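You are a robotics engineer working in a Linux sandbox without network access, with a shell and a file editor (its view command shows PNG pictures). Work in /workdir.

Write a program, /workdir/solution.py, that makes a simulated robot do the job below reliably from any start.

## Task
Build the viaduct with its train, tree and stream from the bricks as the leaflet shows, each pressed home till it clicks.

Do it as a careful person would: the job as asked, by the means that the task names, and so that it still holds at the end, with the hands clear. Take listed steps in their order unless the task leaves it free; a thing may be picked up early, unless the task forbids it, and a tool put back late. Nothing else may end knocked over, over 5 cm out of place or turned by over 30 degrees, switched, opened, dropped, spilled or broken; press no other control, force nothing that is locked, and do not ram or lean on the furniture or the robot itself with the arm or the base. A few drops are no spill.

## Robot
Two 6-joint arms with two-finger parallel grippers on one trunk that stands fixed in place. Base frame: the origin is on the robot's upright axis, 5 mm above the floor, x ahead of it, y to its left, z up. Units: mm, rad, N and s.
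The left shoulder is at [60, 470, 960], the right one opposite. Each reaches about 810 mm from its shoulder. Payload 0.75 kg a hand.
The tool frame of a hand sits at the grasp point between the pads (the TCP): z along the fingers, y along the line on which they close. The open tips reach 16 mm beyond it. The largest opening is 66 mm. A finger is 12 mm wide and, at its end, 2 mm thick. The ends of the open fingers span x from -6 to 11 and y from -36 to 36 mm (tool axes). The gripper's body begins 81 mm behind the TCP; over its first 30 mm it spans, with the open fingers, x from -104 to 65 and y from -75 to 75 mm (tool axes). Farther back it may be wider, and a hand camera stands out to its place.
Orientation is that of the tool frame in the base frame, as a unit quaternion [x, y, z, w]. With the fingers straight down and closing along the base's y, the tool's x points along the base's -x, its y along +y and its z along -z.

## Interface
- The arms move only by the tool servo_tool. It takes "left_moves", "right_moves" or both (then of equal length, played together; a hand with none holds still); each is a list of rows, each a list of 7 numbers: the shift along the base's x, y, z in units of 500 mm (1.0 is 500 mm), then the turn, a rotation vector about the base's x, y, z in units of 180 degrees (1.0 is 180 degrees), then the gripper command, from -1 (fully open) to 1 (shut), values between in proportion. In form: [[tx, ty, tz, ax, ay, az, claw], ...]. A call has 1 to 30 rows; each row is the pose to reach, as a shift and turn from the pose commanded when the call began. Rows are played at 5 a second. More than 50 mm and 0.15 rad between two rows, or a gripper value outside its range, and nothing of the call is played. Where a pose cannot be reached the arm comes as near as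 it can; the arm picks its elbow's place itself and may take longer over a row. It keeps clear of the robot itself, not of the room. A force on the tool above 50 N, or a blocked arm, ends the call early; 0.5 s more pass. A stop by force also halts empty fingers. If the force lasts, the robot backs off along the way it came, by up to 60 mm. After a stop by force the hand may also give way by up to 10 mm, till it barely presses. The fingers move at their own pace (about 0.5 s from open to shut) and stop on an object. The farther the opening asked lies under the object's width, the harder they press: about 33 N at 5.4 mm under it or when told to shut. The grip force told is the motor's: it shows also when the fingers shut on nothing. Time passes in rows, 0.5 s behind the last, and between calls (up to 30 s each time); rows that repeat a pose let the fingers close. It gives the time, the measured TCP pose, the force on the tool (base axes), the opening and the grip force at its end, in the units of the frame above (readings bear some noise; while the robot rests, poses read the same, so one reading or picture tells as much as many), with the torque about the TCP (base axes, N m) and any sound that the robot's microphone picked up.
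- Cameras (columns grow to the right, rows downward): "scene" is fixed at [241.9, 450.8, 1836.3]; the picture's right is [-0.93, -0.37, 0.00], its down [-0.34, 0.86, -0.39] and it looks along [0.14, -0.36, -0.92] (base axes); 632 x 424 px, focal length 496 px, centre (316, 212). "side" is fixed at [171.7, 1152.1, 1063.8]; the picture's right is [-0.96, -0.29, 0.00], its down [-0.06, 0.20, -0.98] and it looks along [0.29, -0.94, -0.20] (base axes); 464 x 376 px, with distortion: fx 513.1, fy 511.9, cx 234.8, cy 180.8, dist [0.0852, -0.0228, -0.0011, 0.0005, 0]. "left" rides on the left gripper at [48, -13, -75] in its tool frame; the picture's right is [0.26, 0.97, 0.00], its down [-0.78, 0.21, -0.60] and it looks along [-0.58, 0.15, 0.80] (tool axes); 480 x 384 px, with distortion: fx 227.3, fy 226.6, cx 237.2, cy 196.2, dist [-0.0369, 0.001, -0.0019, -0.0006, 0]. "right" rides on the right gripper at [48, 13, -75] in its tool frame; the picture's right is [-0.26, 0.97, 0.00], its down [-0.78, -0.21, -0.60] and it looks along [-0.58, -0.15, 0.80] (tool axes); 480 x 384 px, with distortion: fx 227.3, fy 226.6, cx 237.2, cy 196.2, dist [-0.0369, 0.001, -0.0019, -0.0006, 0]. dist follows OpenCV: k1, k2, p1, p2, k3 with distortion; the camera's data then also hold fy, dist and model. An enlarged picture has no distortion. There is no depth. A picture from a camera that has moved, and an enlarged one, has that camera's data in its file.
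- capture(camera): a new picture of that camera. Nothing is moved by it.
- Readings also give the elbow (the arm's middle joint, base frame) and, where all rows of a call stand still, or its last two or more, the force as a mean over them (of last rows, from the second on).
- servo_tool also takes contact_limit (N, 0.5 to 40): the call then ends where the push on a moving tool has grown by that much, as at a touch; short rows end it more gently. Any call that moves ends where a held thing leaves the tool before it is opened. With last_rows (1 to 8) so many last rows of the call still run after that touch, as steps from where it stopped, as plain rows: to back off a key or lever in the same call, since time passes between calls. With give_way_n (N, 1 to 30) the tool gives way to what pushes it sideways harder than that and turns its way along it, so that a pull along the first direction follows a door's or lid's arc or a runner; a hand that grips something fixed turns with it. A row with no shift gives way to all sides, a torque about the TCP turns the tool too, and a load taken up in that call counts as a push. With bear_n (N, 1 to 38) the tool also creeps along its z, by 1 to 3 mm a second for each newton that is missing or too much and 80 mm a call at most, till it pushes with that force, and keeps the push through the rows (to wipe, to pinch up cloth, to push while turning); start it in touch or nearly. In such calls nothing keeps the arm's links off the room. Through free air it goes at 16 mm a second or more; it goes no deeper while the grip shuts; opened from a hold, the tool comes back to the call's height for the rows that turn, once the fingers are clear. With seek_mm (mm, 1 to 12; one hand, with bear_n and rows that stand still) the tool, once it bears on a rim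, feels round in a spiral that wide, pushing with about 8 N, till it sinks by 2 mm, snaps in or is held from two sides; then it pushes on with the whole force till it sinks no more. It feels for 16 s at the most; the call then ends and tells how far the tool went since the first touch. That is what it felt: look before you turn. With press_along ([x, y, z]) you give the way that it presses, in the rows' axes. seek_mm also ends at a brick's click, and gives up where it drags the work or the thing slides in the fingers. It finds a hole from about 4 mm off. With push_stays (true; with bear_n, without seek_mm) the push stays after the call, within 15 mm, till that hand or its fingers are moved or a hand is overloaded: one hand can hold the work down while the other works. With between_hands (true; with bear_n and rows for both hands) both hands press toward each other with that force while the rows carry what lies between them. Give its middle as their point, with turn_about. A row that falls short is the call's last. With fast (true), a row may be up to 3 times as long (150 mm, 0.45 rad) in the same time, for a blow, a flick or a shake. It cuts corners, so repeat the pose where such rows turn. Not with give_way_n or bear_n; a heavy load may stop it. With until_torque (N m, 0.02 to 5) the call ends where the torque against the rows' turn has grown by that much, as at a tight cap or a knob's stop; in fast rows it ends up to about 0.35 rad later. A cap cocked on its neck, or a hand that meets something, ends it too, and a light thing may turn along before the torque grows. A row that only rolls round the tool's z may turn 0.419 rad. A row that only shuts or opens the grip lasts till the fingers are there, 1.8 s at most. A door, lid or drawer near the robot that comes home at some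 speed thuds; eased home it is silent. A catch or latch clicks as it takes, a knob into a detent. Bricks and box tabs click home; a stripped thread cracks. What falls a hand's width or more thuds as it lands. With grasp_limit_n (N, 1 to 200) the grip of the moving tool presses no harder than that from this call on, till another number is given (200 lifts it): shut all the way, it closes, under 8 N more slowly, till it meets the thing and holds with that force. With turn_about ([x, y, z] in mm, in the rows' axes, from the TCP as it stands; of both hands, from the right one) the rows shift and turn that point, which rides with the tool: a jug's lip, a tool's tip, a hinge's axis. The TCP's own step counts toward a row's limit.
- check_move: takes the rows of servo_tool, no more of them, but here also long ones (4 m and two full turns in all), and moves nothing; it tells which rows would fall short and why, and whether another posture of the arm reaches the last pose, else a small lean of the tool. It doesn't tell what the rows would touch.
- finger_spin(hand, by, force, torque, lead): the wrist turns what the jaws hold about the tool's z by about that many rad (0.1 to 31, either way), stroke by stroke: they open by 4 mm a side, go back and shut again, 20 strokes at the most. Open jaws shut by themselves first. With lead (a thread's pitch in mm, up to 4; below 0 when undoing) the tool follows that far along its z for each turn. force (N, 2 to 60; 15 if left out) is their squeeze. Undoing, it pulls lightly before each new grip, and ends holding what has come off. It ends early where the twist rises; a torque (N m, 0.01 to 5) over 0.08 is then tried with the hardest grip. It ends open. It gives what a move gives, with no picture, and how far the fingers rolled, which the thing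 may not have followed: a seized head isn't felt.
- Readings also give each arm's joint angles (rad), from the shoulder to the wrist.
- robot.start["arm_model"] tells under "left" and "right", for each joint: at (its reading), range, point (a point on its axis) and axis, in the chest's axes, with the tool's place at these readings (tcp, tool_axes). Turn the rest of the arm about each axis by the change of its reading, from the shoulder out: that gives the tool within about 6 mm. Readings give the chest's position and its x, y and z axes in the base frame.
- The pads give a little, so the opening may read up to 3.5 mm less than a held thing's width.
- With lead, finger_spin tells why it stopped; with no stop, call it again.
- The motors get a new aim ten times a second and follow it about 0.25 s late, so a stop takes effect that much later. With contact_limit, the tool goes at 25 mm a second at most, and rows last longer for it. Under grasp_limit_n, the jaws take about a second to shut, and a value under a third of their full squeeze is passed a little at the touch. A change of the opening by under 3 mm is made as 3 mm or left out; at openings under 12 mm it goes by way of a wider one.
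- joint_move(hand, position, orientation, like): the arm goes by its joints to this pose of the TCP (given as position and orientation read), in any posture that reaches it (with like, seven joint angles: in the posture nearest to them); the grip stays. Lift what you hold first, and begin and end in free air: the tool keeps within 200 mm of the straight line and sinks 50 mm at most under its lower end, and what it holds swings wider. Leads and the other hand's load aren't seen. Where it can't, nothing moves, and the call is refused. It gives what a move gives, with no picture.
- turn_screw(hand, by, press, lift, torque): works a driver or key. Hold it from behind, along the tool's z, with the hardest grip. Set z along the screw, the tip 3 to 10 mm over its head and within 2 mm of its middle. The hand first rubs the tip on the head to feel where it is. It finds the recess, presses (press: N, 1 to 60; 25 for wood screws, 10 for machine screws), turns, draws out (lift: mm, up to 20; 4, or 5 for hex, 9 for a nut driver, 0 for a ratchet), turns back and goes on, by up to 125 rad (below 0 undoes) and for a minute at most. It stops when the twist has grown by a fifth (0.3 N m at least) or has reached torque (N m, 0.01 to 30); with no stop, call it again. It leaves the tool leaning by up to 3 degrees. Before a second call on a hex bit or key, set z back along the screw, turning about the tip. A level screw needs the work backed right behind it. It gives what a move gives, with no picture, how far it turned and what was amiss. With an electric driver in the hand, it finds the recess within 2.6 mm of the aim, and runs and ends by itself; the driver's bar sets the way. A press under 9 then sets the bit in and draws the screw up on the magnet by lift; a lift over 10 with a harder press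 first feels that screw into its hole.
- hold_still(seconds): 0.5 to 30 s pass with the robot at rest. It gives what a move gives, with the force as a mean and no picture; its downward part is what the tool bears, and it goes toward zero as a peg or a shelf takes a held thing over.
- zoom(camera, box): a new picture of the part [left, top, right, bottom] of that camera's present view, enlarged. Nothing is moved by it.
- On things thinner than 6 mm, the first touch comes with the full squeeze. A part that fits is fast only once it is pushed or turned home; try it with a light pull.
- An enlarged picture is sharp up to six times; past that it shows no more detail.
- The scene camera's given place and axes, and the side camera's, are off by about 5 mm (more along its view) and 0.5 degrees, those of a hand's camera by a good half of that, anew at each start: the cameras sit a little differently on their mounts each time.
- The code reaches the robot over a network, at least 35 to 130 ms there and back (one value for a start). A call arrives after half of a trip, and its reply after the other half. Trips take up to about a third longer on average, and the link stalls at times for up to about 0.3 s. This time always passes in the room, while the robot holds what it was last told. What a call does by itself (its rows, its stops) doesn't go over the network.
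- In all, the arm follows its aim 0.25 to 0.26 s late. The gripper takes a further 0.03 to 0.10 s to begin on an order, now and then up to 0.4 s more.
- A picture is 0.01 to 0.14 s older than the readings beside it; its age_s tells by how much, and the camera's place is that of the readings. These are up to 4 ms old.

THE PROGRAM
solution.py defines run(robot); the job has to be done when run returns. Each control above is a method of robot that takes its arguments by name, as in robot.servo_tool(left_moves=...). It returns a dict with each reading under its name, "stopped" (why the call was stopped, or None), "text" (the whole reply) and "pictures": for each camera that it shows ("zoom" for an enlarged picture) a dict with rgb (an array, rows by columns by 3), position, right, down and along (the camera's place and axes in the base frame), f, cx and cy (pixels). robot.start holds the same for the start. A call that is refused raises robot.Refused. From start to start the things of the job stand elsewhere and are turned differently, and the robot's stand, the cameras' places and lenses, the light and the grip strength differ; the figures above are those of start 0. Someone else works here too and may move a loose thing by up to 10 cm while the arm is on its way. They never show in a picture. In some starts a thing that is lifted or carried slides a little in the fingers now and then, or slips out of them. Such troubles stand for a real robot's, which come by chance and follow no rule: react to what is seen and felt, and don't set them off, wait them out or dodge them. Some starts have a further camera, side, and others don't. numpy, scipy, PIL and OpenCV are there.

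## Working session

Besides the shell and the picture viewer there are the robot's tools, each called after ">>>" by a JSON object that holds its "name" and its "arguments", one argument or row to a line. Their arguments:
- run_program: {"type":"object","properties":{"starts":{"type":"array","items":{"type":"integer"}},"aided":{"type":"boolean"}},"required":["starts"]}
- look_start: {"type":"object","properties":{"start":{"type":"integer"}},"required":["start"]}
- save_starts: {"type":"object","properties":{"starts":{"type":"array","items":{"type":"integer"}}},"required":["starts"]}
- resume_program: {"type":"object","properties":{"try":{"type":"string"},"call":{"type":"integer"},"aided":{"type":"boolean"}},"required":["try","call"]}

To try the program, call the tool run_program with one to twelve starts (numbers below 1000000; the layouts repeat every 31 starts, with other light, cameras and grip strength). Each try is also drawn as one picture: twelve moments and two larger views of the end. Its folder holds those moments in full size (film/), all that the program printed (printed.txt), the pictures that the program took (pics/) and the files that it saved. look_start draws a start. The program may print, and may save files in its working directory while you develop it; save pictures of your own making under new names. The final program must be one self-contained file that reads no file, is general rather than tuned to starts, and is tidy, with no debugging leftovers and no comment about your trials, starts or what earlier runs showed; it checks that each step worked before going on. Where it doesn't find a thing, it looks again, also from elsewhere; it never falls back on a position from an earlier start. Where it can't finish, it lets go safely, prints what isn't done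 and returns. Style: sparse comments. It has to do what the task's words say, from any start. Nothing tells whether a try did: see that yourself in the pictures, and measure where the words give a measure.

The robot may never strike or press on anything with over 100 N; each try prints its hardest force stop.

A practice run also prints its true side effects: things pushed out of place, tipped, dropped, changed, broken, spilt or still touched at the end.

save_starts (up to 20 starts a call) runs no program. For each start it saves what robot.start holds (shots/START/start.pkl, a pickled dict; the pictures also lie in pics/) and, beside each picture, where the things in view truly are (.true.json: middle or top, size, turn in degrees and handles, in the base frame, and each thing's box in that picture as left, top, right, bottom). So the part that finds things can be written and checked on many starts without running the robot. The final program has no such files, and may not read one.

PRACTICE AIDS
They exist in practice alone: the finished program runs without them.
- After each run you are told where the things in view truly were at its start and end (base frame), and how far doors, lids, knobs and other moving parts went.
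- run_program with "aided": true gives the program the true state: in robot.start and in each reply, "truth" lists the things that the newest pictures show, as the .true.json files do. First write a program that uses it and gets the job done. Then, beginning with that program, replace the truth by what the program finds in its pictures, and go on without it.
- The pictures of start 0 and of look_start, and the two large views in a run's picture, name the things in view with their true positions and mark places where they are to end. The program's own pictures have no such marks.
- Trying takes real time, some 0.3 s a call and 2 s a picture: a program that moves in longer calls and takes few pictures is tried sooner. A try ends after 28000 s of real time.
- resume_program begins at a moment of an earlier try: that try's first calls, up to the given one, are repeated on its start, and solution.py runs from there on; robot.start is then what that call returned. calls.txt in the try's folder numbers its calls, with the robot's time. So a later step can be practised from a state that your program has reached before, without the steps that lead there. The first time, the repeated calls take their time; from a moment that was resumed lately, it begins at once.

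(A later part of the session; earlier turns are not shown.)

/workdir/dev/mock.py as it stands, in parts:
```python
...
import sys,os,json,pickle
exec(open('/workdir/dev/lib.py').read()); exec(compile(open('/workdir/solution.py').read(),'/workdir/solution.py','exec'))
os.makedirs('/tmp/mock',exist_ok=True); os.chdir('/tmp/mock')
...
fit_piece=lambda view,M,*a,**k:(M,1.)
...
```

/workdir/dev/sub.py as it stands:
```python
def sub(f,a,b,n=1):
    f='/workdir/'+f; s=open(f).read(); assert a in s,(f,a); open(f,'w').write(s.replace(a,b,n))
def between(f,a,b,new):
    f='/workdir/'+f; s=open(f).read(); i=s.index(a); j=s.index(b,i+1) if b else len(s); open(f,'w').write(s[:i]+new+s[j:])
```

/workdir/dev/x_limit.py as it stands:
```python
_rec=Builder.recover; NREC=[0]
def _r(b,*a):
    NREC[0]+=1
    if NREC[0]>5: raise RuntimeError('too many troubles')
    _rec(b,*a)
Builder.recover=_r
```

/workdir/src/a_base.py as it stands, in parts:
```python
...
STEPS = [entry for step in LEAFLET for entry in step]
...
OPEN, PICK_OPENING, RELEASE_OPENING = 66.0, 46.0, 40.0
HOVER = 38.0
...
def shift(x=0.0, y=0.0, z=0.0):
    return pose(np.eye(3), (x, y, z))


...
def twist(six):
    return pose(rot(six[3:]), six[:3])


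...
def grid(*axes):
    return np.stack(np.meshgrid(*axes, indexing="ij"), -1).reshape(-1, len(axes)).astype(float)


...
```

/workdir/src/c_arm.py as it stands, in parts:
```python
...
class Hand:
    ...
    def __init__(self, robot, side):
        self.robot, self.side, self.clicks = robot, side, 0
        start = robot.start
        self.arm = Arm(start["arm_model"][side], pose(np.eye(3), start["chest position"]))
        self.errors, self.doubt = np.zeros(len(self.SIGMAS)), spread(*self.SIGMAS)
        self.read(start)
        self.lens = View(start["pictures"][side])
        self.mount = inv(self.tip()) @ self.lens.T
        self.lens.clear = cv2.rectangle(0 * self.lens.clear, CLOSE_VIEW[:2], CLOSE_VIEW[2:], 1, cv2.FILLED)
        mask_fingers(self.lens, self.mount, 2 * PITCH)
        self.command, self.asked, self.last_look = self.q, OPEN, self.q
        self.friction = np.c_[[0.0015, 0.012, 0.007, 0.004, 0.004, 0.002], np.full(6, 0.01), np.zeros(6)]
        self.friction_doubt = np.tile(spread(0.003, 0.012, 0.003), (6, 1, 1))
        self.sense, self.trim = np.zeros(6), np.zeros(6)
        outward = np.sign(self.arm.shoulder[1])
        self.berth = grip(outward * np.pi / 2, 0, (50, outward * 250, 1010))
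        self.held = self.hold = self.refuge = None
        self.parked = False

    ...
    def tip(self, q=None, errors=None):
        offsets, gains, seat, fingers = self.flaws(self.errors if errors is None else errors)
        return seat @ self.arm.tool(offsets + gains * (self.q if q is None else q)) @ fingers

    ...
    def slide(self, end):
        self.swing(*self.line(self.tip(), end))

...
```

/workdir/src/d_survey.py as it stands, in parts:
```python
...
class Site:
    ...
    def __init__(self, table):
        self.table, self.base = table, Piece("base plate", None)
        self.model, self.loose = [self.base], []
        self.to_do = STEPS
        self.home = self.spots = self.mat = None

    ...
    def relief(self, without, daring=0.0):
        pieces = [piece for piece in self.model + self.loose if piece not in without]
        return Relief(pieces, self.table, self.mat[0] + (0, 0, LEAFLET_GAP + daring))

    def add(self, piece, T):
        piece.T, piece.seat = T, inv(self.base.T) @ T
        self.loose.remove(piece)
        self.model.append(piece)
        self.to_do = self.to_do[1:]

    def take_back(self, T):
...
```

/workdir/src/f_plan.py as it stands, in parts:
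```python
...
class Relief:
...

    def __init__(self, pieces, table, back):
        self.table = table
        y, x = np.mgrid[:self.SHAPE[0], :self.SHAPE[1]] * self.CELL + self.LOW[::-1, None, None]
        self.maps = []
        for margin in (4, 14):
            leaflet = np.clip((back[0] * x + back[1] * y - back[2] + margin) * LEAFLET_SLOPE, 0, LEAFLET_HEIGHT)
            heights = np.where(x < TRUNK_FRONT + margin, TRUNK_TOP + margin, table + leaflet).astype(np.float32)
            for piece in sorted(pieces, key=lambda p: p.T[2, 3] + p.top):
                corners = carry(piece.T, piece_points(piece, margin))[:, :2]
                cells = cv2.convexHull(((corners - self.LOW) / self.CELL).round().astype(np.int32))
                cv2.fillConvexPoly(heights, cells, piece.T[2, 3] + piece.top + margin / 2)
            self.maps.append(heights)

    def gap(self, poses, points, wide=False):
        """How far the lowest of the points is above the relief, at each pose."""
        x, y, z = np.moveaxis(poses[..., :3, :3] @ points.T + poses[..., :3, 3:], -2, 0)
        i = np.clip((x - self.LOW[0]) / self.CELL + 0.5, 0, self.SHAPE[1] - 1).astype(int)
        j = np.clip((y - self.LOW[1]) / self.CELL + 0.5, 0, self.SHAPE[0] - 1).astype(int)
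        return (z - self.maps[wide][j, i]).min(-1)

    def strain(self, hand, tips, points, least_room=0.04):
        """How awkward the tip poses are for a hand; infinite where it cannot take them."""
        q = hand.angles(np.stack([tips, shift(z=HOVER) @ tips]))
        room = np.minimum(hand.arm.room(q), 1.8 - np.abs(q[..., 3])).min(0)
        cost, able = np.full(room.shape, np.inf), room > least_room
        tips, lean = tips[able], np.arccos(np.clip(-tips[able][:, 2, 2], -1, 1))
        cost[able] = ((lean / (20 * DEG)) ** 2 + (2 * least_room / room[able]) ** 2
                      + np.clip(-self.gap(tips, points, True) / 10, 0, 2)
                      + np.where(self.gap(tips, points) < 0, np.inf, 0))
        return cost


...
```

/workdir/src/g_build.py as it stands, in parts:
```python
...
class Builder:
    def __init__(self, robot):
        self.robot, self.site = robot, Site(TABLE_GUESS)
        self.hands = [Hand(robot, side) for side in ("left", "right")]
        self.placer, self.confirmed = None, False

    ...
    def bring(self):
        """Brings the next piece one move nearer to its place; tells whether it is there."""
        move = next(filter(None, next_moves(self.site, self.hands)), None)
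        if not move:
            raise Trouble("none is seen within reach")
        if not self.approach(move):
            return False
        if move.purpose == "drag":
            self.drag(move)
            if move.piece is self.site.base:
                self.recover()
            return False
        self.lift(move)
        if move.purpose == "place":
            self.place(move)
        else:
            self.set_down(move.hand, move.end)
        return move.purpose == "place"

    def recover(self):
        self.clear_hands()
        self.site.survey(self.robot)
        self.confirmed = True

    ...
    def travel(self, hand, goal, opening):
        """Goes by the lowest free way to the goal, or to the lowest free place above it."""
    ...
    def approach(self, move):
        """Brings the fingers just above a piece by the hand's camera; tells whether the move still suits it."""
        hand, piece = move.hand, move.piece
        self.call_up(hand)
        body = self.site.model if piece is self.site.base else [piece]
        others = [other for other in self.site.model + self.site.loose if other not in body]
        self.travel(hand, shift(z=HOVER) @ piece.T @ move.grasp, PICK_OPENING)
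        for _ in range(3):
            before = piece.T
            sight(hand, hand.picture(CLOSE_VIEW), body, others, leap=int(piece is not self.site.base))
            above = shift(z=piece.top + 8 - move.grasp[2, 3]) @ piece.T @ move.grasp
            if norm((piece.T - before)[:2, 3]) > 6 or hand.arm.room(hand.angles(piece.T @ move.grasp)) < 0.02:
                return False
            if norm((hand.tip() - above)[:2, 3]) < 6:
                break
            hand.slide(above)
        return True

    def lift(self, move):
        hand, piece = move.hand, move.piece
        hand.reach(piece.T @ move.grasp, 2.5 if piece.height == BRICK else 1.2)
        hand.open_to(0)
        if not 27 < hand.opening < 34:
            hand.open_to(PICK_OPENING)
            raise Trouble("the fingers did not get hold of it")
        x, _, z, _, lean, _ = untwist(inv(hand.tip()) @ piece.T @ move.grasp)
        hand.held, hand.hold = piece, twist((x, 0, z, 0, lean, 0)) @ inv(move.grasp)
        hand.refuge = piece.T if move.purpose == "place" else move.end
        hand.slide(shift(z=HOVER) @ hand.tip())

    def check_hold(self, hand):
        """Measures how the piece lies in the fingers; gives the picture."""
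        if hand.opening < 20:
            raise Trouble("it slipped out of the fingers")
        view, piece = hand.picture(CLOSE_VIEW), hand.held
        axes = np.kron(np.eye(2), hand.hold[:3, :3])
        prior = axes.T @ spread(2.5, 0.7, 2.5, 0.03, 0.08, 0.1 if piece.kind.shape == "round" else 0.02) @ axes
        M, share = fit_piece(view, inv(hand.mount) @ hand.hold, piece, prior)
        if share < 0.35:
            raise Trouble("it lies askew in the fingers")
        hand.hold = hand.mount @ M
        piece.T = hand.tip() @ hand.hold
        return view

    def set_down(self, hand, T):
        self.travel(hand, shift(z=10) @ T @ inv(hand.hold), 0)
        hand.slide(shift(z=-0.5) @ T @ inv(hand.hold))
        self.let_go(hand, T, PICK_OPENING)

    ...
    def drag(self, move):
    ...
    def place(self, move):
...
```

```bash
cd /workdir && cat > /tmp/e.py <<'E'
import sys; sys.path.insert(0,'/workdir/dev')
from sub import *
g='src/g_build.py'
sub(g,'''        hand.held, hand.hold = piece, twist((x, 0, z, 0, lean, 0)) @ inv(move.grasp)
        hand.refuge = piece.T if''','''        hand.hold = hand.first_hold = twist((x, 0, z, 0, lean, 0)) @ inv(move.grasp)
        hand.held, hand.refuge = piece, piece.T if''')
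sub('src/c_arm.py','self.held = self.hold = self.refuge = None','self.held = self.hold = self.first_hold = self.refuge = None')
between(g,'        M, share = fit_piece(view, inv(hand.mount) @ hand.hold','        if share < 0.35','''        M, share = fit_piece(view, inv(hand.mount) @ hand.first_hold, piece, prior)
        if share < 0.6:
            holds = [hand.hold] + [twist((0, 0, z, 0, lean, 0)) @ hand.first_hold
                                   for z, lean in grid((0, 4), (-0.3, -0.15, 0, 0.15, 0.3))]
            M, share = max((fit_piece(view, inv(hand.mount) @ hold, piece, prior) for hold in holds), key=lambda f: f[1])
''')
sub(g,'''        self.travel(hand, shift(z=HOVER) @ piece.T @ move.grasp, PICK_OPENING)
        for _ in range(3):''','''        self.travel(hand, shift(z=HOVER) @ piece.T @ move.grasp, PICK_OPENING)
        last_in_view = shift(z=34 / max(-move.grasp[2, 0], 0.2)) @ piece.T @ move.grasp
        if hand.tip()[2, 3] > last_in_view[2, 3]:
            hand.slide(last_in_view)
        for _ in range(3):''')
between(g,'        if not self.approach(move):','    def recover','''        try:
            return self.approach(move) and self.perform(move)
        except Trouble:
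            self.site.setbacks.append((move.end if move.hand.held else move.piece.T) @ move.grasp)
            raise

    def perform(self, move):
        if move.purpose == "drag":
            self.drag(move)
        else:
            self.lift(move)
            if move.purpose == "place":
                self.place(move)
            else:
                self.set_down(move.hand, move.end)
        if move.piece is self.site.base:
            self.recover()
        return move.purpose == "place"

''')
d='src/d_survey.py'
sub(d,'        self.to_do = STEPS\n','        self.to_do, self.setbacks = STEPS, []\n')
sub(d,'LEAFLET_GAP + daring))','LEAFLET_GAP + daring), self.setbacks)')
sub(d,'        self.to_do = self.to_do[1:]\n','        self.to_do, self.setbacks = self.to_do[1:], []\n')
f='src/f_plan.py'
sub(f,'''    def __init__(self, pieces, table, back):
        self.table = table
''','''    def __init__(self, pieces, table, back, setbacks):
        self.setbacks = setbacks
''')
sub(f,'''                      + np.where(self.gap(tips, points) < 0, np.inf, 0))''','''                      + np.where(self.gap(tips, points) < 0, np.inf, 0)
                      + sum(2 * np.exp(-(((tips - T) / (0.5, 0.5, 0.5, 12)) ** 2).sum((1, 2))) for T in self.setbacks))''')
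E
python3 /tmp/e.py; grep -n "\.table" src/f_plan.py; EXTRA=dev/x_limit.py ./mk.sh && python3 dev/mock.py 3
```

```text
101:        spots = np.array([flat(x, y, self.site.table, 0) for x, y in self.site.spots])
built
3 sim time 665
```

>>> {"name": "run_program", "arguments": {
  "starts": [67,68,73,76,78,80,81,83,84,85,87,89],
  "aided": true
}}

```text
start 67: the program ran to its end; ended at 779 s after 624 calls; force stops 0; side effects: none; picture: runs/023_start67/film.png
truly, at the start (base frame, mm): green base plate middle [402.0, 131.0, 757.0], turned 85.0 degrees; beige two-by-two brick middle [664.0, 423.0, 764.0], turned -111.0 degrees; beige two-by-two brick middle [467.0, -165.0, 764.0], turned 134.0 degrees; beige two-by-two brick middle [467.0, -73.0, 764.0], turned -88.0 degrees; grey two-by-two brick middle [496.0, 68.0, 764.0], turned 133.0 degrees; grey two-by-two brick middle [470.0, -16.0, 764.0], turned -161.0 degrees; grey two-by-two brick middle [589.0, 261.0, 764.0], turned -21.0 degrees; beige two-by-six arch brick middle [389.0, -125.0, 764.0], turned -95.0 degrees; beige two-by-six arch brick middle [384.0, -20.0, 764.0], turned 177.0 degrees; dark grey two-by-four building plate middle [632.0, 329.0, 757.0], turned -39.0 degrees; dark grey two-by-four building plate middle [448.0, 438.0, 757.0], turned 89.0 degrees; dark grey two-by-four building plate middle [439.0, 327.0, 757.0], turned -137.0 degrees; black two-by-four brick middle [306.0, -164.0, 764.0], turned 61.0 degrees; yellow two-by-three brick middle [522.0, 430.0, 764.0], turned 18.0 degrees; red two-by-two brick middle [584.0, -161.0, 764.0], turned -179.0 degrees; red two-by-two sloped brick middle [508.0, 318.0, 764.0], turned -148.0 degrees
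truly, at the end (base frame, mm): green base plate middle [411.0, 137.0, 757.0], turned 85.0 degrees; beige two-by-two brick middle [436.0, 231.0, 770.0], turned 175.0 degrees; beige two-by-two brick middle [427.0, 135.0, 770.0], turned -5.0 degrees; beige two-by-two brick middle [418.0, 40.0, 770.0], turned -95.0 degrees; grey two-by-two brick middle [427.0, 135.0, 789.0], turned 175.0 degrees; grey two-by-two brick middle [418.0, 40.0, 789.0], turned -95.0 degrees; grey two-by-two brick middle [436.0, 231.0, 789.0], turned -5.0 degrees; beige two-by-six arch brick middle [422.0, 87.0, 808.0], turned 85.0 degrees; beige two-by-six arch brick middle [431.0, 183.0, 808.0], turned -95.0 degrees; dark grey two-by-four building plate middle [427.0, 135.0, 821.0], turned -95.0 degrees; dark grey two-by-four building plate middle [421.0, 72.0, 821.0], turned -95.0 degrees; dark grey two-by-four building plate middle [433.0, 199.0, 821.0], turned -95.0 degrees; black two-by-four brick middle [425.0, 119.0, 834.0], turned 85.0 degrees; yellow two-by-three brick middle [432.0, 191.0, 834.0], turned -95.0 degrees; red two-by-two brick middle [427.0, 135.0, 853.0], turned 175.0 degrees; red two-by-two sloped brick middle [424.0, 103.0, 853.0], turned -95.0 degrees
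While setting the deck plate in place: stopped in row 3 (left hand): the held thing left the tool; the commanded pose is now the measured one. Looking again.
While setting the white plate in place: no studs where the white plate should be. Looking again.

start 68: the program ran to its end; ended at 719 s after 649 calls; force stops 0; side effects: none; picture: runs/023_start68/film.png
truly, at the start (base frame, mm): green base plate middle [395.0, 207.0, 747.0], turned 72.0 degrees; beige two-by-two brick middle [602.0, 364.0, 753.0], turned -157.0 degrees; beige two-by-two brick middle [376.0, 30.0, 753.0], turned -11.0 degrees; beige two-by-two brick middle [555.0, -153.0, 753.0], turned 74.0 degrees; grey two-by-two brick middle [618.0, 98.0, 753.0], turned 53.0 degrees; grey two-by-two brick middle [439.0, -14.0, 753.0], turned -88.0 degrees; grey two-by-two brick middle [558.0, 136.0, 753.0], turned 172.0 degrees; beige two-by-six arch brick middle [372.0, -101.0, 753.0], turned -95.0 degrees; beige two-by-six arch brick middle [307.0, 28.0, 753.0], turned 88.0 degrees; dark grey two-by-four building plate middle [495.0, 426.0, 747.0], turned 86.0 degrees; dark grey two-by-four building plate middle [432.0, 432.0, 747.0], turned -99.0 degrees; dark grey two-by-four building plate middle [562.0, 436.0, 747.0], turned -17.0 degrees; black two-by-four brick middle [555.0, -79.0, 753.0], turned 105.0 degrees; yellow two-by-three brick middle [355.0, 377.0, 753.0], turned -19.0 degrees; red two-by-two brick middle [445.0, -90.0, 753.0], turned -14.0 degrees; red two-by-two sloped brick middle [612.0, 309.0, 753.0], turned 91.0 degrees
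truly, at the end (base frame, mm): green base plate middle [386.0, 198.0, 747.0], turned 73.0 degrees; beige two-by-two brick middle [370.0, 203.0, 760.0], turned 163.0 degrees; beige two-by-two brick middle [342.0, 111.0, 760.0], turned 163.0 degrees; beige two-by-two brick middle [399.0, 295.0, 760.0], turned -107.0 degrees; grey two-by-two brick middle [399.0, 295.0, 779.0], turned -17.0 degrees; grey two-by-two brick middle [370.0, 203.0, 779.0], turned 73.0 degrees; grey two-by-two brick middle [342.0, 111.0, 779.0], turned 73.0 degrees; beige two-by-six arch brick middle [384.0, 249.0, 798.0], turned -107.0 degrees; beige two-by-six arch brick middle [356.0, 157.0, 798.0], turned 73.0 degrees; dark grey two-by-four building plate middle [389.0, 264.0, 811.0], turned 73.0 degrees; dark grey two-by-four building plate middle [351.0, 142.0, 811.0], turned -107.0 degrees; dark grey two-by-four building plate middle [370.0, 203.0, 811.0], turned 73.0 degrees; black two-by-four brick middle [375.0, 218.0, 824.0], turned 73.0 degrees; yellow two-by-three brick middle [354.0, 150.0, 824.0], turned 73.0 degrees; red two-by-two brick middle [370.0, 203.0, 843.0], turned -107.0 degrees; red two-by-two sloped brick middle [380.0, 234.0, 843.0], turned 73.0 degrees
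While setting the brown round brick in place: the brown round brick is not where it was. Looking again.
While setting the brown round brick in place: none is seen within reach. Looking again.
While setting the brown round brick in place: none is seen within reach. Looking again.
While setting the brown round brick in place: none is seen within reach. Looking again.
While setting the brown round brick in place: none is seen within reach. Looking again.
While setting the brown round brick in place: none is seen within reach. Looking again.
EXC ~~~~~~~~~~^^
  File "solution.py", line 1637, in _r
    if NREC[0]>5: raise RuntimeError('too many troubles')
                  ^^^^^^^^^^^^^^^^^^^^^^^^^^^^^^^^^^^^^^^
RuntimeError: too many troubles

start 73: the program ran to its end; ended at 650 s after 540 calls; force stops 0; side effects: none; picture: runs/023_start73/film.png
truly, at the start (base frame, mm): green base plate middle [370.0, 108.0, 745.0], turned 89.0 degrees; beige two-by-two brick middle [312.0, 293.0, 751.0], turned 180.0 degrees; beige two-by-two brick middle [288.0, -175.0, 751.0], turned -86.0 degrees; beige two-by-two brick middle [375.0, -119.0, 751.0], turned -150.0 degrees; grey two-by-two brick middle [586.0, 63.0, 751.0], turned 41.0 degrees; grey two-by-two brick middle [372.0, -69.0, 751.0], turned 177.0 degrees; grey two-by-two brick middle [575.0, 139.0, 751.0], turned -152.0 degrees; beige two-by-six arch brick middle [502.0, -186.0, 751.0], turned -82.0 degrees; beige two-by-six arch brick middle [314.0, -83.0, 751.0], turned -93.0 degrees; dark grey two-by-four building plate middle [460.0, 387.0, 745.0], turned 90.0 degrees; dark grey two-by-four building plate middle [350.0, 359.0, 745.0], turned -56.0 degrees; dark grey two-by-four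 building plate middle [451.0, 289.0, 745.0], turned -159.0 degrees; black two-by-four brick middle [567.0, -49.0, 751.0], turned -76.0 degrees; yellow two-by-three brick middle [537.0, 420.0, 751.0], turned 123.0 degrees; red two-by-two brick middle [584.0, -134.0, 751.0], turned -133.0 degrees; red two-by-two sloped brick middle [570.0, 304.0, 751.0], turned 22.0 degrees
truly, at the end (base frame, mm): green base plate middle [369.0, 101.0, 745.0], turned 85.0 degrees; beige two-by-two brick middle [394.0, 195.0, 758.0], turned -95.0 degrees; beige two-by-two brick middle [377.0, 4.0, 758.0], turned 175.0 degrees; beige two-by-two brick middle [385.0, 100.0, 758.0], turned -95.0 degrees; grey two-by-two brick middle [377.0, 4.0, 777.0], turned 85.0 degrees; grey two-by-two brick middle [385.0, 100.0, 777.0], turned 175.0 degrees; grey two-by-two brick middle [394.0, 195.0, 777.0], turned 175.0 degrees; beige two-by-six arch brick middle [381.0, 52.0, 796.0], turned -95.0 degrees; beige two-by-six arch brick middle [390.0, 148.0, 796.0], turned -95.0 degrees; dark grey two-by-four building plate middle [391.0, 163.0, 809.0], turned -95.0 degrees; dark grey two-by-four building plate middle [380.0, 36.0, 809.0], turned 85.0 degrees; dark grey two-by-four building plate middle [385.0, 100.0, 809.0], turned -95.0 degrees; black two-by-four brick middle [384.0, 84.0, 822.0], turned -95.0 degrees; yellow two-by-three brick middle [390.0, 155.0, 822.0], turned -95.0 degrees; red two-by-two brick middle [385.0, 100.0, 841.0], turned -95.0 degrees; red two-by-two sloped brick middle [383.0, 68.0, 841.0], turned -95.0 degrees

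start 76: the program ran to its end; ended at 653 s after 591 calls; force stops 0; side effects: none; picture: runs/023_start76/film.png
truly, at the start (base frame, mm): green base plate middle [456.0, 150.0, 746.0], turned -99.0 degrees; beige two-by-two brick middle [606.0, 415.0, 753.0], turned 0.0 degrees; beige two-by-two brick middle [299.0, -171.0, 753.0], turned -61.0 degrees; beige two-by-two brick middle [443.0, -5.0, 753.0], turned -110.0 degrees; grey two-by-two brick middle [546.0, 150.0, 753.0], turned -156.0 degrees; grey two-by-two brick middle [524.0, -206.0, 753.0], turned 123.0 degrees; grey two-by-two brick middle [592.0, 10.0, 753.0], turned 30.0 degrees; beige two-by-six arch brick middle [406.0, -194.0, 753.0], turned -12.0 degrees; beige two-by-six arch brick middle [344.0, 150.0, 753.0], turned 73.0 degrees; dark grey two-by-four building plate middle [533.0, 418.0, 746.0], turned 60.0 degrees; dark grey two-by-four building plate middle [472.0, 395.0, 746.0], turned -101.0 degrees; dark grey two-by-four building plate middle [379.0, 293.0, 746.0], turned -12.0 degrees; black two-by-four brick middle [336.0, -94.0, 753.0], turned 116.0 degrees; yellow two-by-three brick middle [413.0, 411.0, 753.0], turned -95.0 degrees; red two-by-two brick middle [583.0, -232.0, 753.0], turned -50.0 degrees; red two-by-two sloped brick middle [572.0, 306.0, 753.0], turned 33.0 degrees
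truly, at the end (base frame, mm): green base plate middle [450.0, 236.0, 746.0], turned -109.0 degrees; beige two-by-two brick middle [496.0, 322.0, 759.0], turned -19.0 degrees; beige two-by-two brick middle [434.0, 140.0, 759.0], turned -108.0 degrees; beige two-by-two brick middle [465.0, 231.0, 759.0], turned -109.0 degrees; grey two-by-two brick middle [496.0, 322.0, 778.0], turned 161.0 degrees; grey two-by-two brick middle [465.0, 231.0, 778.0], turned -19.0 degrees; grey two-by-two brick middle [434.0, 139.0, 778.0], turned -18.0 degrees; beige two-by-six arch brick middle [332.0, -110.0, 757.0], turned -21.0 degrees; beige two-by-six arch brick middle [480.0, 276.0, 797.0], turned -109.0 degrees; dark grey two-by-four building plate middle [524.0, 398.0, 746.0], turned 61.0 degrees; dark grey two-by-four building plate middle [607.0, 412.0, 746.0], turned 0.0 degrees; dark grey two-by-four building plate middle [637.0, 357.0, 746.0], turned -150.0 degrees; black two-by-four brick middle [495.0, -113.0, 753.0], turned 0.0 degrees; yellow two-by-three brick middle [553.0, 258.0, 753.0], turned 60.0 degrees; red two-by-two brick middle [497.0, -183.0, 753.0], turned -59.0 degrees; red two-by-two sloped brick middle [567.0, 351.0, 753.0], turned 24.0 degrees
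While pressing the beige brick home: the base plate is not where it was. Looking again.
While pressing the beige brick home: the base plate is not where it was. Looking again.
While setting the grey brick in place: the base plate is not where it was. Looking again.
While setting the arch in place: the fingers did not get hold of it. Looking again.
While setting the arch in place: none is seen within reach. Looking again.
While setting the arch in place: none is seen within reach. Looking again.
EXC ~~~~~~~~~~^^
  File "solution.py", line 1637, in _r
    if NREC[0]>5: raise RuntimeError('too many troubles')
                  ^^^^^^^^^^^^^^^^^^^^^^^^^^^^^^^^^^^^^^^
RuntimeError: too many troubles

start 78: the program ran to its end; ended at 722 s after 583 calls; force stops 0; side effects: none; picture: runs/023_start78/film.png
truly, at the start (base frame, mm): green base plate middle [389.0, 130.0, 753.0], turned 88.0 degrees; beige two-by-two brick middle [626.0, 413.0, 760.0], turned -95.0 degrees; beige two-by-two brick middle [485.0, -80.0, 760.0], turned -32.0 degrees; beige two-by-two brick middle [440.0, 292.0, 760.0], turned -99.0 degrees; grey two-by-two brick middle [467.0, 36.0, 760.0], turned 66.0 degrees; grey two-by-two brick middle [449.0, -195.0, 760.0], turned 166.0 degrees; grey two-by-two brick middle [607.0, 266.0, 760.0], turned 138.0 degrees; beige two-by-six arch brick middle [389.0, -126.0, 760.0], turned -92.0 degrees; beige two-by-six arch brick middle [303.0, -122.0, 760.0], turned 86.0 degrees; dark grey two-by-four building plate middle [484.0, 407.0, 753.0], turned 89.0 degrees; dark grey two-by-four building plate middle [362.0, 293.0, 753.0], turned -129.0 degrees; dark grey two-by-four building plate middle [533.0, 294.0, 753.0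], turned 178.0 degrees; black two-by-four brick middle [605.0, -178.0, 760.0], turned -150.0 degrees; yellow two-by-three brick middle [349.0, 384.0, 760.0], turned -144.0 degrees; red two-by-two brick middle [519.0, -13.0, 760.0], turned -155.0 degrees; red two-by-two sloped brick middle [546.0, 419.0, 760.0], turned 91.0 degrees
truly, at the end (base frame, mm): green base plate middle [377.0, 143.0, 753.0], turned 88.0 degrees; beige two-by-two brick middle [393.0, 143.0, 766.0], turned 89.0 degrees; beige two-by-two brick middle [390.0, 47.0, 766.0], turned -2.0 degrees; beige two-by-two brick middle [395.0, 239.0, 766.0], turned -2.0 degrees; grey two-by-two brick middle [395.0, 239.0, 785.0], turned 178.0 degrees; grey two-by-two brick middle [390.0, 47.0, 785.0], turned -92.0 degrees; grey two-by-two brick middle [393.0, 143.0, 785.0], turned 89.0 degrees; beige two-by-six arch brick middle [391.0, 95.0, 804.0], turned -92.0 degrees; beige two-by-six arch brick middle [394.0, 191.0, 804.0], turned 88.0 degrees; dark grey two-by-four building plate middle [393.0, 143.0, 817.0], turned -92.0 degrees; dark grey two-by-four building plate middle [391.0, 79.0, 817.0], turned -92.0 degrees; dark grey two-by-four building plate middle [394.0, 207.0, 817.0], turned 88.0 degrees; black two-by-four brick middle [392.0, 127.0, 830.0], turned 88.0 degrees; yellow two-by-three brick middle [394.0, 199.0, 830.0], turned -92.0 degrees; red two-by-two brick middle [392.0, 143.0, 849.0], turned 178.0 degrees; red two-by-two sloped brick middle [391.0, 111.0, 849.0], turned -91.0 degrees

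start 80: the program ran to its end; ended at 576 s after 480 calls; force stops 0; side effects: none; picture: runs/023_start80/film.png
truly, at the start (base frame, mm): green base plate middle [336.0, 59.0, 757.0], turned 91.0 degrees; beige two-by-two brick middle [441.0, 138.0, 764.0], turned 174.0 degrees; beige two-by-two brick middle [267.0, -245.0, 764.0], turned 52.0 degrees; beige two-by-two brick middle [573.0, -137.0, 764.0], turned 102.0 degrees; grey two-by-two brick middle [537.0, -16.0, 764.0], turned 30.0 degrees; grey two-by-two brick middle [407.0, -176.0, 764.0], turned -110.0 degrees; grey two-by-two brick middle [590.0, 54.0, 764.0], turned 1.0 degrees; beige two-by-six arch brick middle [342.0, -184.0, 764.0], turned -95.0 degrees; beige two-by-six arch brick middle [286.0, -116.0, 764.0], turned -97.0 degrees; dark grey two-by-four building plate middle [479.0, 319.0, 757.0], turned 124.0 degrees; dark grey two-by-four building plate middle [388.0, 385.0, 757.0], turned -92.0 degrees; dark grey two-by-four building plate middle [579.0, 235.0, 757.0], turned -68.0 degrees; black two-by-four brick middle [469.0, -142.0, 764.0], turned 87.0 degrees; yellow two-by-three brick middle [338.0, 325.0, 764.0], turned -4.0 degrees; red two-by-two brick middle [518.0, -218.0, 764.0], turned 121.0 degrees; red two-by-two sloped brick middle [563.0, 345.0, 764.0], turned -42.0 degrees
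truly, at the end (base frame, mm): green base plate middle [328.0, 68.0, 757.0], turned 92.0 degrees; beige two-by-two brick middle [340.0, 164.0, 770.0], turned 92.0 degrees; beige two-by-two brick middle [344.0, 68.0, 770.0], turned -88.0 degrees; beige two-by-two brick middle [347.0, -28.0, 770.0], turned -178.0 degrees; grey two-by-two brick middle [340.0, 164.0, 789.0], turned 92.0 degrees; grey two-by-two brick middle [344.0, 68.0, 789.0], turned 2.0 degrees; grey two-by-two brick middle [347.0, -28.0, 789.0], turned 2.0 degrees; beige two-by-six arch brick middle [345.0, 20.0, 808.0], turned 92.0 degrees; beige two-by-six arch brick middle [342.0, 116.0, 808.0], turned -88.0 degrees; dark grey two-by-four building plate middle [341.0, 132.0, 821.0], turned -88.0 degrees; dark grey two-by-four building plate middle [344.0, 68.0, 821.0], turned 92.0 degrees; dark grey two-by-four building plate middle [346.0, 4.0, 821.0], turned -88.0 degrees; black two-by-four brick middle [344.0, 52.0, 834.0], turned 92.0 degrees; yellow two-by-three brick middle [342.0, 124.0, 834.0], turned -88.0 degrees; red two-by-two brick middle [344.0, 68.0, 853.0], turned -178.0 degrees; red two-by-two sloped brick middle [345.0, 36.0, 853.0], turned -88.0 degrees

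start 81: the program ran to its end; ended at 472 s after 413 calls; force stops 0; side effects: viaduct is still touched; picture: runs/023_start81/film.png
truly, at the start (base frame, mm): green base plate middle [359.0, 62.0, 749.0], turned 95.0 degrees; beige two-by-two brick middle [432.0, 225.0, 755.0], turned -108.0 degrees; beige two-by-two brick middle [392.0, -225.0, 755.0], turned -32.0 degrees; beige two-by-two brick middle [504.0, -52.0, 755.0], turned 98.0 degrees; grey two-by-two brick middle [498.0, 10.0, 755.0], turned -86.0 degrees; grey two-by-two brick middle [327.0, -252.0, 755.0], turned -157.0 degrees; grey two-by-two brick middle [564.0, 57.0, 755.0], turned 171.0 degrees; beige two-by-six arch brick middle [592.0, -85.0, 755.0], turned 72.0 degrees; beige two-by-six arch brick middle [322.0, -133.0, 755.0], turned -87.0 degrees; dark grey two-by-four building plate middle [412.0, 301.0, 749.0], turned -82.0 degrees; dark grey two-by-four building plate middle [468.0, 377.0, 749.0], turned -14.0 degrees; dark grey two-by-four building plate middle [564.0, 291.0, 749.0], turned -128.0 degrees; black two-by-four brick middle [508.0, -129.0, 755.0], turned 96.0 degrees; yellow two-by-three brick middle [291.0, 269.0, 755.0], turned 144.0 degrees; red two-by-two brick middle [612.0, -184.0, 755.0], turned -1.0 degrees; red two-by-two sloped brick middle [563.0, 368.0, 755.0], turned 85.0 degrees
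truly, at the end (base frame, mm): green base plate middle [488.0, -14.0, 749.0], turned 89.0 degrees; beige two-by-two brick middle [506.0, 82.0, 761.0], turned -91.0 degrees; beige two-by-two brick middle [504.0, -14.0, 761.0], turned 89.0 degrees; beige two-by-two brick middle [502.0, -110.0, 761.0], turned 179.0 degrees; grey two-by-two brick middle [515.0, 64.0, 786.0], turned 4.0 degrees; grey two-by-two brick middle [502.0, -126.0, 781.0], turned -91.0 degrees; grey two-by-two brick middle [504.0, -32.0, 780.0], turned 178.0 degrees; beige two-by-six arch brick middle [532.0, 25.0, 810.0], turned 86.0 degrees; beige two-by-six arch brick middle [523.0, 30.0, 794.0], turned 86.0 degrees; dark grey two-by-four building plate middle [412.0, 301.0, 749.0], turned -82.0 degrees; dark grey two-by-four building plate middle [468.0, 377.0, 749.0], turned -14.0 degrees; dark grey two-by-four building plate middle [565.0, 291.0, 749.0], turned -128.0 degrees; black two-by-four brick middle [544.0, -145.0, 755.0], turned 70.0 degrees; yellow two-by-three brick middle [292.0, 269.0, 755.0], turned 144.0 degrees; red two-by-two brick middle [612.0, -184.0, 755.0], turned -1.0 degrees; red two-by-two sloped brick middle [563.0, 368.0, 755.0], turned 85.0 degrees
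While setting the arch in place: the model has moved. Looking again.
While setting the arch in place: the arch is not where it was. Looking again.
While setting the arch in place: no studs where the arch should be. Looking again.
While setting the arch in place: something is in the way. Looking again.
While setting the arch in place: the arch is not where it was. Looking again.
While setting the arch in place: the arch is not where it was. Looking again.
EXC ~~~~~~~~~~^^
  File "solution.py", line 1637, in _r
    if NREC[0]>5: raise RuntimeError('too many troubles')
                  ^^^^^^^^^^^^^^^^^^^^^^^^^^^^^^^^^^^^^^^
RuntimeError: too many troubles

start 83: the program ran to its end; ended at 658 s after 529 calls; force stops 0; side effects: none; picture: runs/023_start83/film.png
truly, at the start (base frame, mm): green base plate middle [371.0, 99.0, 745.0], turned 77.0 degrees; beige two-by-two brick middle [635.0, 361.0, 751.0], turned -56.0 degrees; beige two-by-two brick middle [478.0, -91.0, 751.0], turned 112.0 degrees; beige two-by-two brick middle [402.0, -93.0, 751.0], turned -127.0 degrees; grey two-by-two brick middle [488.0, 7.0, 751.0], turned -104.0 degrees; grey two-by-two brick middle [476.0, -157.0, 751.0], turned 165.0 degrees; grey two-by-two brick middle [603.0, 83.0, 751.0], turned 40.0 degrees; beige two-by-six arch brick middle [322.0, -153.0, 751.0], turned -103.0 degrees; beige two-by-six arch brick middle [276.0, -77.0, 751.0], turned -105.0 degrees; dark grey two-by-four building plate middle [634.0, 302.0, 745.0], turned 168.0 degrees; dark grey two-by-four building plate middle [528.0, 362.0, 745.0], turned 110.0 degrees; dark grey two-by-four building plate middle [630.0, 237.0, 745.0], turned 168.0 degrees; black two-by-four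 brick middle [527.0, -225.0, 751.0], turned -53.0 degrees; yellow two-by-three brick middle [374.0, 358.0, 751.0], turned -117.0 degrees; red two-by-two brick middle [354.0, -226.0, 751.0], turned -20.0 degrees; red two-by-two sloped brick middle [431.0, 278.0, 751.0], turned 83.0 degrees
truly, at the end (base frame, mm): green base plate middle [356.0, 115.0, 745.0], turned 75.0 degrees; beige two-by-two brick middle [396.0, 203.0, 757.0], turned -105.0 degrees; beige two-by-two brick middle [347.0, 18.0, 757.0], turned 75.0 degrees; beige two-by-two brick middle [372.0, 111.0, 757.0], turned 165.0 degrees; grey two-by-two brick middle [396.0, 203.0, 777.0], turned 165.0 degrees; grey two-by-two brick middle [347.0, 18.0, 777.0], turned 165.0 degrees; grey two-by-two brick middle [372.0, 111.0, 777.0], turned -15.0 degrees; beige two-by-six arch brick middle [360.0, 64.0, 796.0], turned 75.0 degrees; beige two-by-six arch brick middle [384.0, 157.0, 796.0], turned 75.0 degrees; dark grey two-by-four building plate middle [372.0, 110.0, 809.0], turned 75.0 degrees; dark grey two-by-four building plate middle [388.0, 172.0, 809.0], turned -105.0 degrees; dark grey two-by-four building plate middle [356.0, 49.0, 809.0], turned 75.0 degrees; black two-by-four brick middle [368.0, 95.0, 821.0], turned 75.0 degrees; yellow two-by-three brick middle [386.0, 165.0, 821.0], turned 75.0 degrees; red two-by-two brick middle [372.0, 110.0, 841.0], turned 165.0 degrees; red two-by-two sloped brick middle [364.0, 80.0, 841.0], turned -105.0 degrees

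start 84: the program ran to its end; ended at 750 s after 614 calls; force stops 0; side effects: none; picture: runs/023_start84/film.png
truly, at the start (base frame, mm): green base plate middle [348.0, 182.0, 750.0], turned 98.0 degrees; beige two-by-two brick middle [506.0, 514.0, 756.0], turned 151.0 degrees; beige two-by-two brick middle [479.0, -101.0, 756.0], turned 12.0 degrees; beige two-by-two brick middle [586.0, 98.0, 756.0], turned 58.0 degrees; grey two-by-two brick middle [518.0, 134.0, 756.0], turned -77.0 degrees; grey two-by-two brick middle [397.0, -78.0, 756.0], turned -80.0 degrees; grey two-by-two brick middle [441.0, 248.0, 756.0], turned -175.0 degrees; beige two-by-six arch brick middle [336.0, -130.0, 756.0], turned -174.0 degrees; beige two-by-six arch brick middle [358.0, 23.0, 756.0], turned 26.0 degrees; dark grey two-by-four building plate middle [454.0, 427.0, 750.0], turned 63.0 degrees; dark grey two-by-four building plate middle [331.0, 464.0, 750.0], turned -86.0 degrees; dark grey two-by-four building plate middle [542.0, 390.0, 750.0], turned -175.0 degrees; black two-by-four brick middle [451.0, 58.0, 756.0], turned -87.0 degrees; yellow two-by-three brick middle [253.0, 462.0, 756.0], turned -160.0 degrees; red two-by-two brick middle [571.0, -80.0, 756.0], turned 104.0 degrees; red two-by-two sloped brick middle [383.0, 337.0, 756.0], turned 156.0 degrees
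truly, at the end (base frame, mm): green base plate middle [315.0, 210.0, 750.0], turned 104.0 degrees; beige two-by-two brick middle [323.0, 113.0, 763.0], turned -76.0 degrees; beige two-by-two brick middle [276.0, 299.0, 763.0], turned -76.0 degrees; beige two-by-two brick middle [299.0, 206.0, 763.0], turned -76.0 degrees; grey two-by-two brick middle [299.0, 206.0, 782.0], turned -76.0 degrees; grey two-by-two brick middle [276.0, 299.0, 782.0], turned 104.0 degrees; grey two-by-two brick middle [323.0, 113.0, 782.0], turned -76.0 degrees; beige two-by-six arch brick middle [287.0, 252.0, 801.0], turned -76.0 degrees; beige two-by-six arch brick middle [311.0, 159.0, 801.0], turned -76.0 degrees; dark grey two-by-four building plate middle [315.0, 144.0, 814.0], turned 104.0 degrees; dark grey two-by-four building plate middle [299.0, 206.0, 814.0], turned -76.0 degrees; dark grey two-by-four building plate middle [283.0, 268.0, 814.0], turned -76.0 degrees; black two-by-four brick middle [295.0, 221.0, 827.0], turned -76.0 degrees; yellow two-by-three brick middle [313.0, 151.0, 827.0], turned 104.0 degrees; red two-by-two brick middle [299.0, 206.0, 846.0], turned -76.0 degrees; red two-by-two sloped brick middle [291.0, 237.0, 846.0], turned 104.0 degrees
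While setting the grey brick in place: no studs where the grey brick should be. Looking again.

start 85: the program ran to its end; ended at 612 s after 540 calls; force stops 0; side effects: none; picture: runs/023_start85/film.png
truly, at the start (base frame, mm): green base plate middle [371.0, 91.0, 746.0], turned 91.0 degrees; beige two-by-two brick middle [456.0, 260.0, 752.0], turned 66.0 degrees; beige two-by-two brick middle [330.0, -232.0, 752.0], turned 91.0 degrees; beige two-by-two brick middle [557.0, -43.0, 752.0], turned 62.0 degrees; grey two-by-two brick middle [538.0, 173.0, 752.0], turned 155.0 degrees; grey two-by-two brick middle [581.0, -184.0, 752.0], turned 25.0 degrees; grey two-by-two brick middle [607.0, 118.0, 752.0], turned -79.0 degrees; beige two-by-six arch brick middle [385.0, -164.0, 752.0], turned -89.0 degrees; beige two-by-six arch brick middle [322.0, -102.0, 752.0], turned -91.0 degrees; dark grey two-by-four building plate middle [536.0, 384.0, 746.0], turned -168.0 degrees; dark grey two-by-four building plate middle [336.0, 378.0, 746.0], turned 77.0 degrees; dark grey two-by-four building plate middle [512.0, 310.0, 746.0], turned -92.0 degrees; black two-by-four brick middle [480.0, -96.0, 752.0], turned -168.0 degrees; yellow two-by-three brick middle [333.0, 238.0, 752.0], turned -14.0 degrees; red two-by-two brick middle [484.0, -210.0, 752.0], turned -37.0 degrees; red two-by-two sloped brick middle [591.0, 308.0, 752.0], turned -160.0 degrees
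truly, at the end (base frame, mm): green base plate middle [371.0, 79.0, 746.0], turned 89.0 degrees; beige two-by-two brick middle [388.0, 175.0, 759.0], turned 89.0 degrees; beige two-by-two brick middle [387.0, 79.0, 759.0], turned -1.0 degrees; beige two-by-two brick middle [386.0, -17.0, 759.0], turned 89.0 degrees; grey two-by-two brick middle [388.0, 175.0, 778.0], turned 179.0 degrees; grey two-by-two brick middle [386.0, -17.0, 778.0], turned -1.0 degrees; grey two-by-two brick middle [387.0, 79.0, 778.0], turned -91.0 degrees; beige two-by-six arch brick middle [387.0, 31.0, 797.0], turned -91.0 degrees; beige two-by-six arch brick middle [388.0, 127.0, 797.0], turned -91.0 degrees; dark grey two-by-four building plate middle [387.0, 79.0, 810.0], turned 89.0 degrees; dark grey two-by-four building plate middle [386.0, 15.0, 810.0], turned -91.0 degrees; dark grey two-by-four building plate middle [388.0, 143.0, 810.0], turned 89.0 degrees; black two-by-four brick middle [387.0, 63.0, 823.0], turned -91.0 degrees; yellow two-by-three brick middle [388.0, 135.0, 823.0], turned -91.0 degrees; red two-by-two brick middle [387.0, 79.0, 842.0], turned 89.0 degrees; red two-by-two sloped brick middle [387.0, 47.0, 842.0], turned -90.0 degrees

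start 87: the program ran to its end; ended at 677 s after 591 calls; force stops 0; side effects: none; picture: runs/023_start87/film.png
truly, at the start (base frame, mm): green base plate middle [346.0, 220.0, 752.0], turned 102.0 degrees; beige two-by-two brick middle [287.0, 537.0, 758.0], turned 158.0 degrees; beige two-by-two brick middle [512.0, -38.0, 758.0], turned 166.0 degrees; beige two-by-two brick middle [523.0, 103.0, 758.0], turned -180.0 degrees; grey two-by-two brick middle [526.0, 185.0, 758.0], turned -87.0 degrees; grey two-by-two brick middle [583.0, 134.0, 758.0], turned 75.0 degrees; grey two-by-two brick middle [435.0, 231.0, 758.0], turned -142.0 degrees; beige two-by-six arch brick middle [407.0, -29.0, 758.0], turned -78.0 degrees; beige two-by-six arch brick middle [328.0, -87.0, 758.0], turned -77.0 degrees; dark grey two-by-four building plate middle [371.0, 485.0, 752.0], turned -38.0 degrees; dark grey two-by-four building plate middle [519.0, 491.0, 752.0], turned -7.0 degrees; dark grey two-by-four building plate middle [485.0, 419.0, 752.0], turned 28.0 degrees; black two-by-four brick middle [584.0, -19.0, 758.0], turned -62.0 degrees; yellow two-by-three brick middle [501.0, 563.0, 758.0], turned 22.0 degrees; red two-by-two brick middle [349.0, 59.0, 758.0], turned -134.0 degrees; red two-by-two sloped brick middle [441.0, 485.0, 758.0], turned 124.0 degrees
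truly, at the end (base frame, mm): green base plate middle [327.0, 233.0, 752.0], turned 103.0 degrees; beige two-by-two brick middle [334.0, 136.0, 765.0], turned 103.0 degrees; beige two-by-two brick middle [289.0, 323.0, 765.0], turned -167.0 degrees; beige two-by-two brick middle [312.0, 229.0, 765.0], turned -77.0 degrees; grey two-by-two brick middle [312.0, 229.0, 784.0], turned -77.0 degrees; grey two-by-two brick middle [289.0, 323.0, 784.0], turned -77.0 degrees; grey two-by-two brick middle [334.0, 136.0, 784.0], turned 103.0 degrees; beige two-by-six arch brick middle [323.0, 183.0, 803.0], turned 103.0 degrees; beige two-by-six arch brick middle [300.0, 276.0, 803.0], turned -77.0 degrees; dark grey two-by-four building plate middle [312.0, 229.0, 816.0], turned 103.0 degrees; dark grey two-by-four building plate middle [297.0, 292.0, 816.0], turned 103.0 degrees; dark grey two-by-four building plate middle [326.0, 167.0, 816.0], turned -77.0 degrees; black two-by-four brick middle [308.0, 245.0, 829.0], turned -77.0 degrees; yellow two-by-three brick middle [324.0, 175.0, 829.0], turned -77.0 degrees; red two-by-two brick middle [312.0, 229.0, 848.0], turned -167.0 degrees; red two-by-two sloped brick middle [304.0, 261.0, 848.0], turned 103.0 degrees

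start 89: the program ran to its end; ended at 687 s after 581 calls; force stops 0; side effects: none; picture: runs/023_start89/film.png
truly, at the start (base frame, mm): green base plate middle [392.0, 100.0, 748.0], turned 79.0 degrees; beige two-by-two brick middle [440.0, 326.0, 755.0], turned 72.0 degrees; beige two-by-two brick middle [508.0, -260.0, 755.0], turned 68.0 degrees; beige two-by-two brick middle [561.0, -202.0, 755.0], turned 123.0 degrees; grey two-by-two brick middle [488.0, -1.0, 755.0], turned -82.0 degrees; grey two-by-two brick middle [415.0, -70.0, 755.0], turned 37.0 degrees; grey two-by-two brick middle [491.0, 92.0, 755.0], turned 45.0 degrees; beige two-by-six arch brick middle [354.0, -153.0, 755.0], turned -101.0 degrees; beige two-by-six arch brick middle [304.0, -79.0, 755.0], turned -103.0 degrees; dark grey two-by-four building plate middle [365.0, 322.0, 748.0], turned 82.0 degrees; dark grey two-by-four building plate middle [659.0, 353.0, 748.0], turned 82.0 degrees; dark grey two-by-four building plate middle [564.0, 355.0, 748.0], turned 92.0 degrees; black two-by-four brick middle [487.0, -142.0, 755.0], turned -58.0 degrees; yellow two-by-three brick middle [430.0, 414.0, 755.0], turned 48.0 degrees; red two-by-two brick middle [394.0, -227.0, 755.0], turned -152.0 degrees; red two-by-two sloped brick middle [488.0, 229.0, 755.0], turned 11.0 degrees
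truly, at the end (base frame, mm): green base plate middle [384.0, 106.0, 748.0], turned 79.0 degrees; beige two-by-two brick middle [418.0, 197.0, 761.0], turned 169.0 degrees; beige two-by-two brick middle [400.0, 103.0, 761.0], turned 169.0 degrees; beige two-by-two brick middle [383.0, 9.0, 761.0], turned -101.0 degrees; grey two-by-two brick middle [383.0, 9.0, 780.0], turned -11.0 degrees; grey two-by-two brick middle [400.0, 103.0, 780.0], turned 79.0 degrees; grey two-by-two brick middle [418.0, 197.0, 780.0], turned -101.0 degrees; beige two-by-six arch brick middle [391.0, 56.0, 800.0], turned 79.0 degrees; beige two-by-six arch brick middle [409.0, 150.0, 800.0], turned -101.0 degrees; dark grey two-by-four building plate middle [412.0, 166.0, 812.0], turned -101.0 degrees; dark grey two-by-four building plate middle [388.0, 40.0, 812.0], turned 79.0 degrees; dark grey two-by-four building plate middle [400.0, 103.0, 812.0], turned 79.0 degrees; black two-by-four brick middle [397.0, 87.0, 825.0], turned -101.0 degrees; yellow two-by-three brick middle [410.0, 158.0, 825.0], turned -101.0 degrees; red two-by-two brick middle [400.0, 103.0, 844.0], turned 79.0 degrees; red two-by-two sloped brick middle [394.0, 72.0, 844.0], turned -101.0 degrees
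While setting the black brick in place: no studs where the black brick should be. Looking again.
```

```bash
cd /workdir; python3 dev/tr.py 023_start{68,76,81,67} | cut -c1-260
```

```text
--- 023_start68
 survey 19/19 | 4 4 R
#78 S(7 3 -0 -0 -0 0) | 9 5 5 4 7 8 5
#236 lift l deck plate c0.7 ln-0 o5 P24 o1 P30 o1 g2.9/0.3 P18 g2.5/1.0 P24 g1.4/0.8 !click P24 g1.8/0.7 |
#276 lift l deck plate c0.7 ln-0 o4 P24 o1 P30 o1 g3.1/0.3 P18 g2.7/0.2 P24 g2.6/0.3 P24 g0.8/0.2 !click P30 g0.1/0.5 | 6
#341 drag r black c2.6 ln15 | R 4 R 4 12 R 4 12f
#509 lift l brown round c8.4 ln20 o5 P18 o1 g-3.1/0.2 P18 g-3.9/0.4 P24 g6.1/1.4 P24 g6.2/1.4 P30 g6.1/1.5 P30 g6.1/1.4 TAKEBACK |
#559 #561 T:the brown round brick is not where it was survey 1/2 |
#581 #581 T:none is seen within reach survey 1/2 | " " "
#649 #649 T:none is seen within reach RuntimeError: too many troubles END real=1467 |
--- 023_start76
 survey 18/19 |
#27 S(0 1 -0 -0 -6 -1) lift l beige c0.9 ln-0 o8 !click P18 g0.1/0.2 | 8
#84 lift r beige c7.9 ln28 o47 #184 T:it does not find its studs g-4.7/0.7 P18 #199 T:the base plate is not where it was survey 15/16 g-1.3/0.7 P18 g6.2/1.0 P24 g-5.4/0.8 P24 g0.2/0.2 P30 #254 T:the base plate is not where it was survey 15/16 g2.8/0.7 P18 g3.8
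#333 S(1 21 6 0 -0 -0) | 10 4 R
#398 lift l grey c1.0 ln-0 #406 T:the base plate is not where it was survey 14/15 | R R R R R R 4 4 4
#544 lift r arch c7.7 ln-0 #560 T:the fingers did not get hold of it survey 10/12 |
#577 #577 T:none is seen within reach survey 10/12 |
#591 #591 T:none is seen within reach RuntimeError: too many troubles END real=1557 |
--- 023_start81
 survey 19/19 | 5 4 5pf
#102 lift l grey c3.8 ln20 o32 P18 o2 P18 o1 P30 o2 P18 o5 !click P18 g-0.4/0.3 | 4 4
#232 lift l arch c5.2 ln-22 o1 #241 T:the model has moved survey 13/13 |
#261 lift l arch c5.6 ln-22 o7 P18 o1 g1.8/1.0 !pop P18 g1.8/1.3 P24 g2.1/1.5 P24 g3.1/2.1 P30 g2.5/1.6 P30 g3.0/2.0 TAKEBACK |
#315 #317 T:the arch is not where it was survey 12/13 |
#333 #335 T:no studs where the arch should be survey 12/13 | R
#361 lift l arch c3.1 ln-12 o2 !pop o1 #373 T:something is in the way !click, pop !click survey 12/13 |
#393 #395 T:the arch is not where it was survey 12/13 |
#411 #413 T:the arch is not where it was RuntimeError: too many troubles END real=1097 |
--- 023_start67
 survey 19/19 | 6 R 6 4 6 8 5 6 7
#223 lift l deck plate c0.8 ln-0 !stopped in row 3 (left hand): the held thing left the tool; the commanded pose is now the measured o #229 T:stopped in row 3 (left hand): the held thing left  survey 11/11 | 4 6 4 8 R
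#335 lift l black c1.2 ln-0 o4 P24 o11 P24 o1 g0.1/0.7 P18 g-0.5/0.4 !click P24 g-0.3/0.6 | R 4pf 10pf
#464 drag r white plate c5.7 ln30 |
#472 #474 T:no studs where the white plate should be survey 4/4 |
#488 drag r white plate c2.0 ln15 | R 4 12 13 6 END real=1471
```

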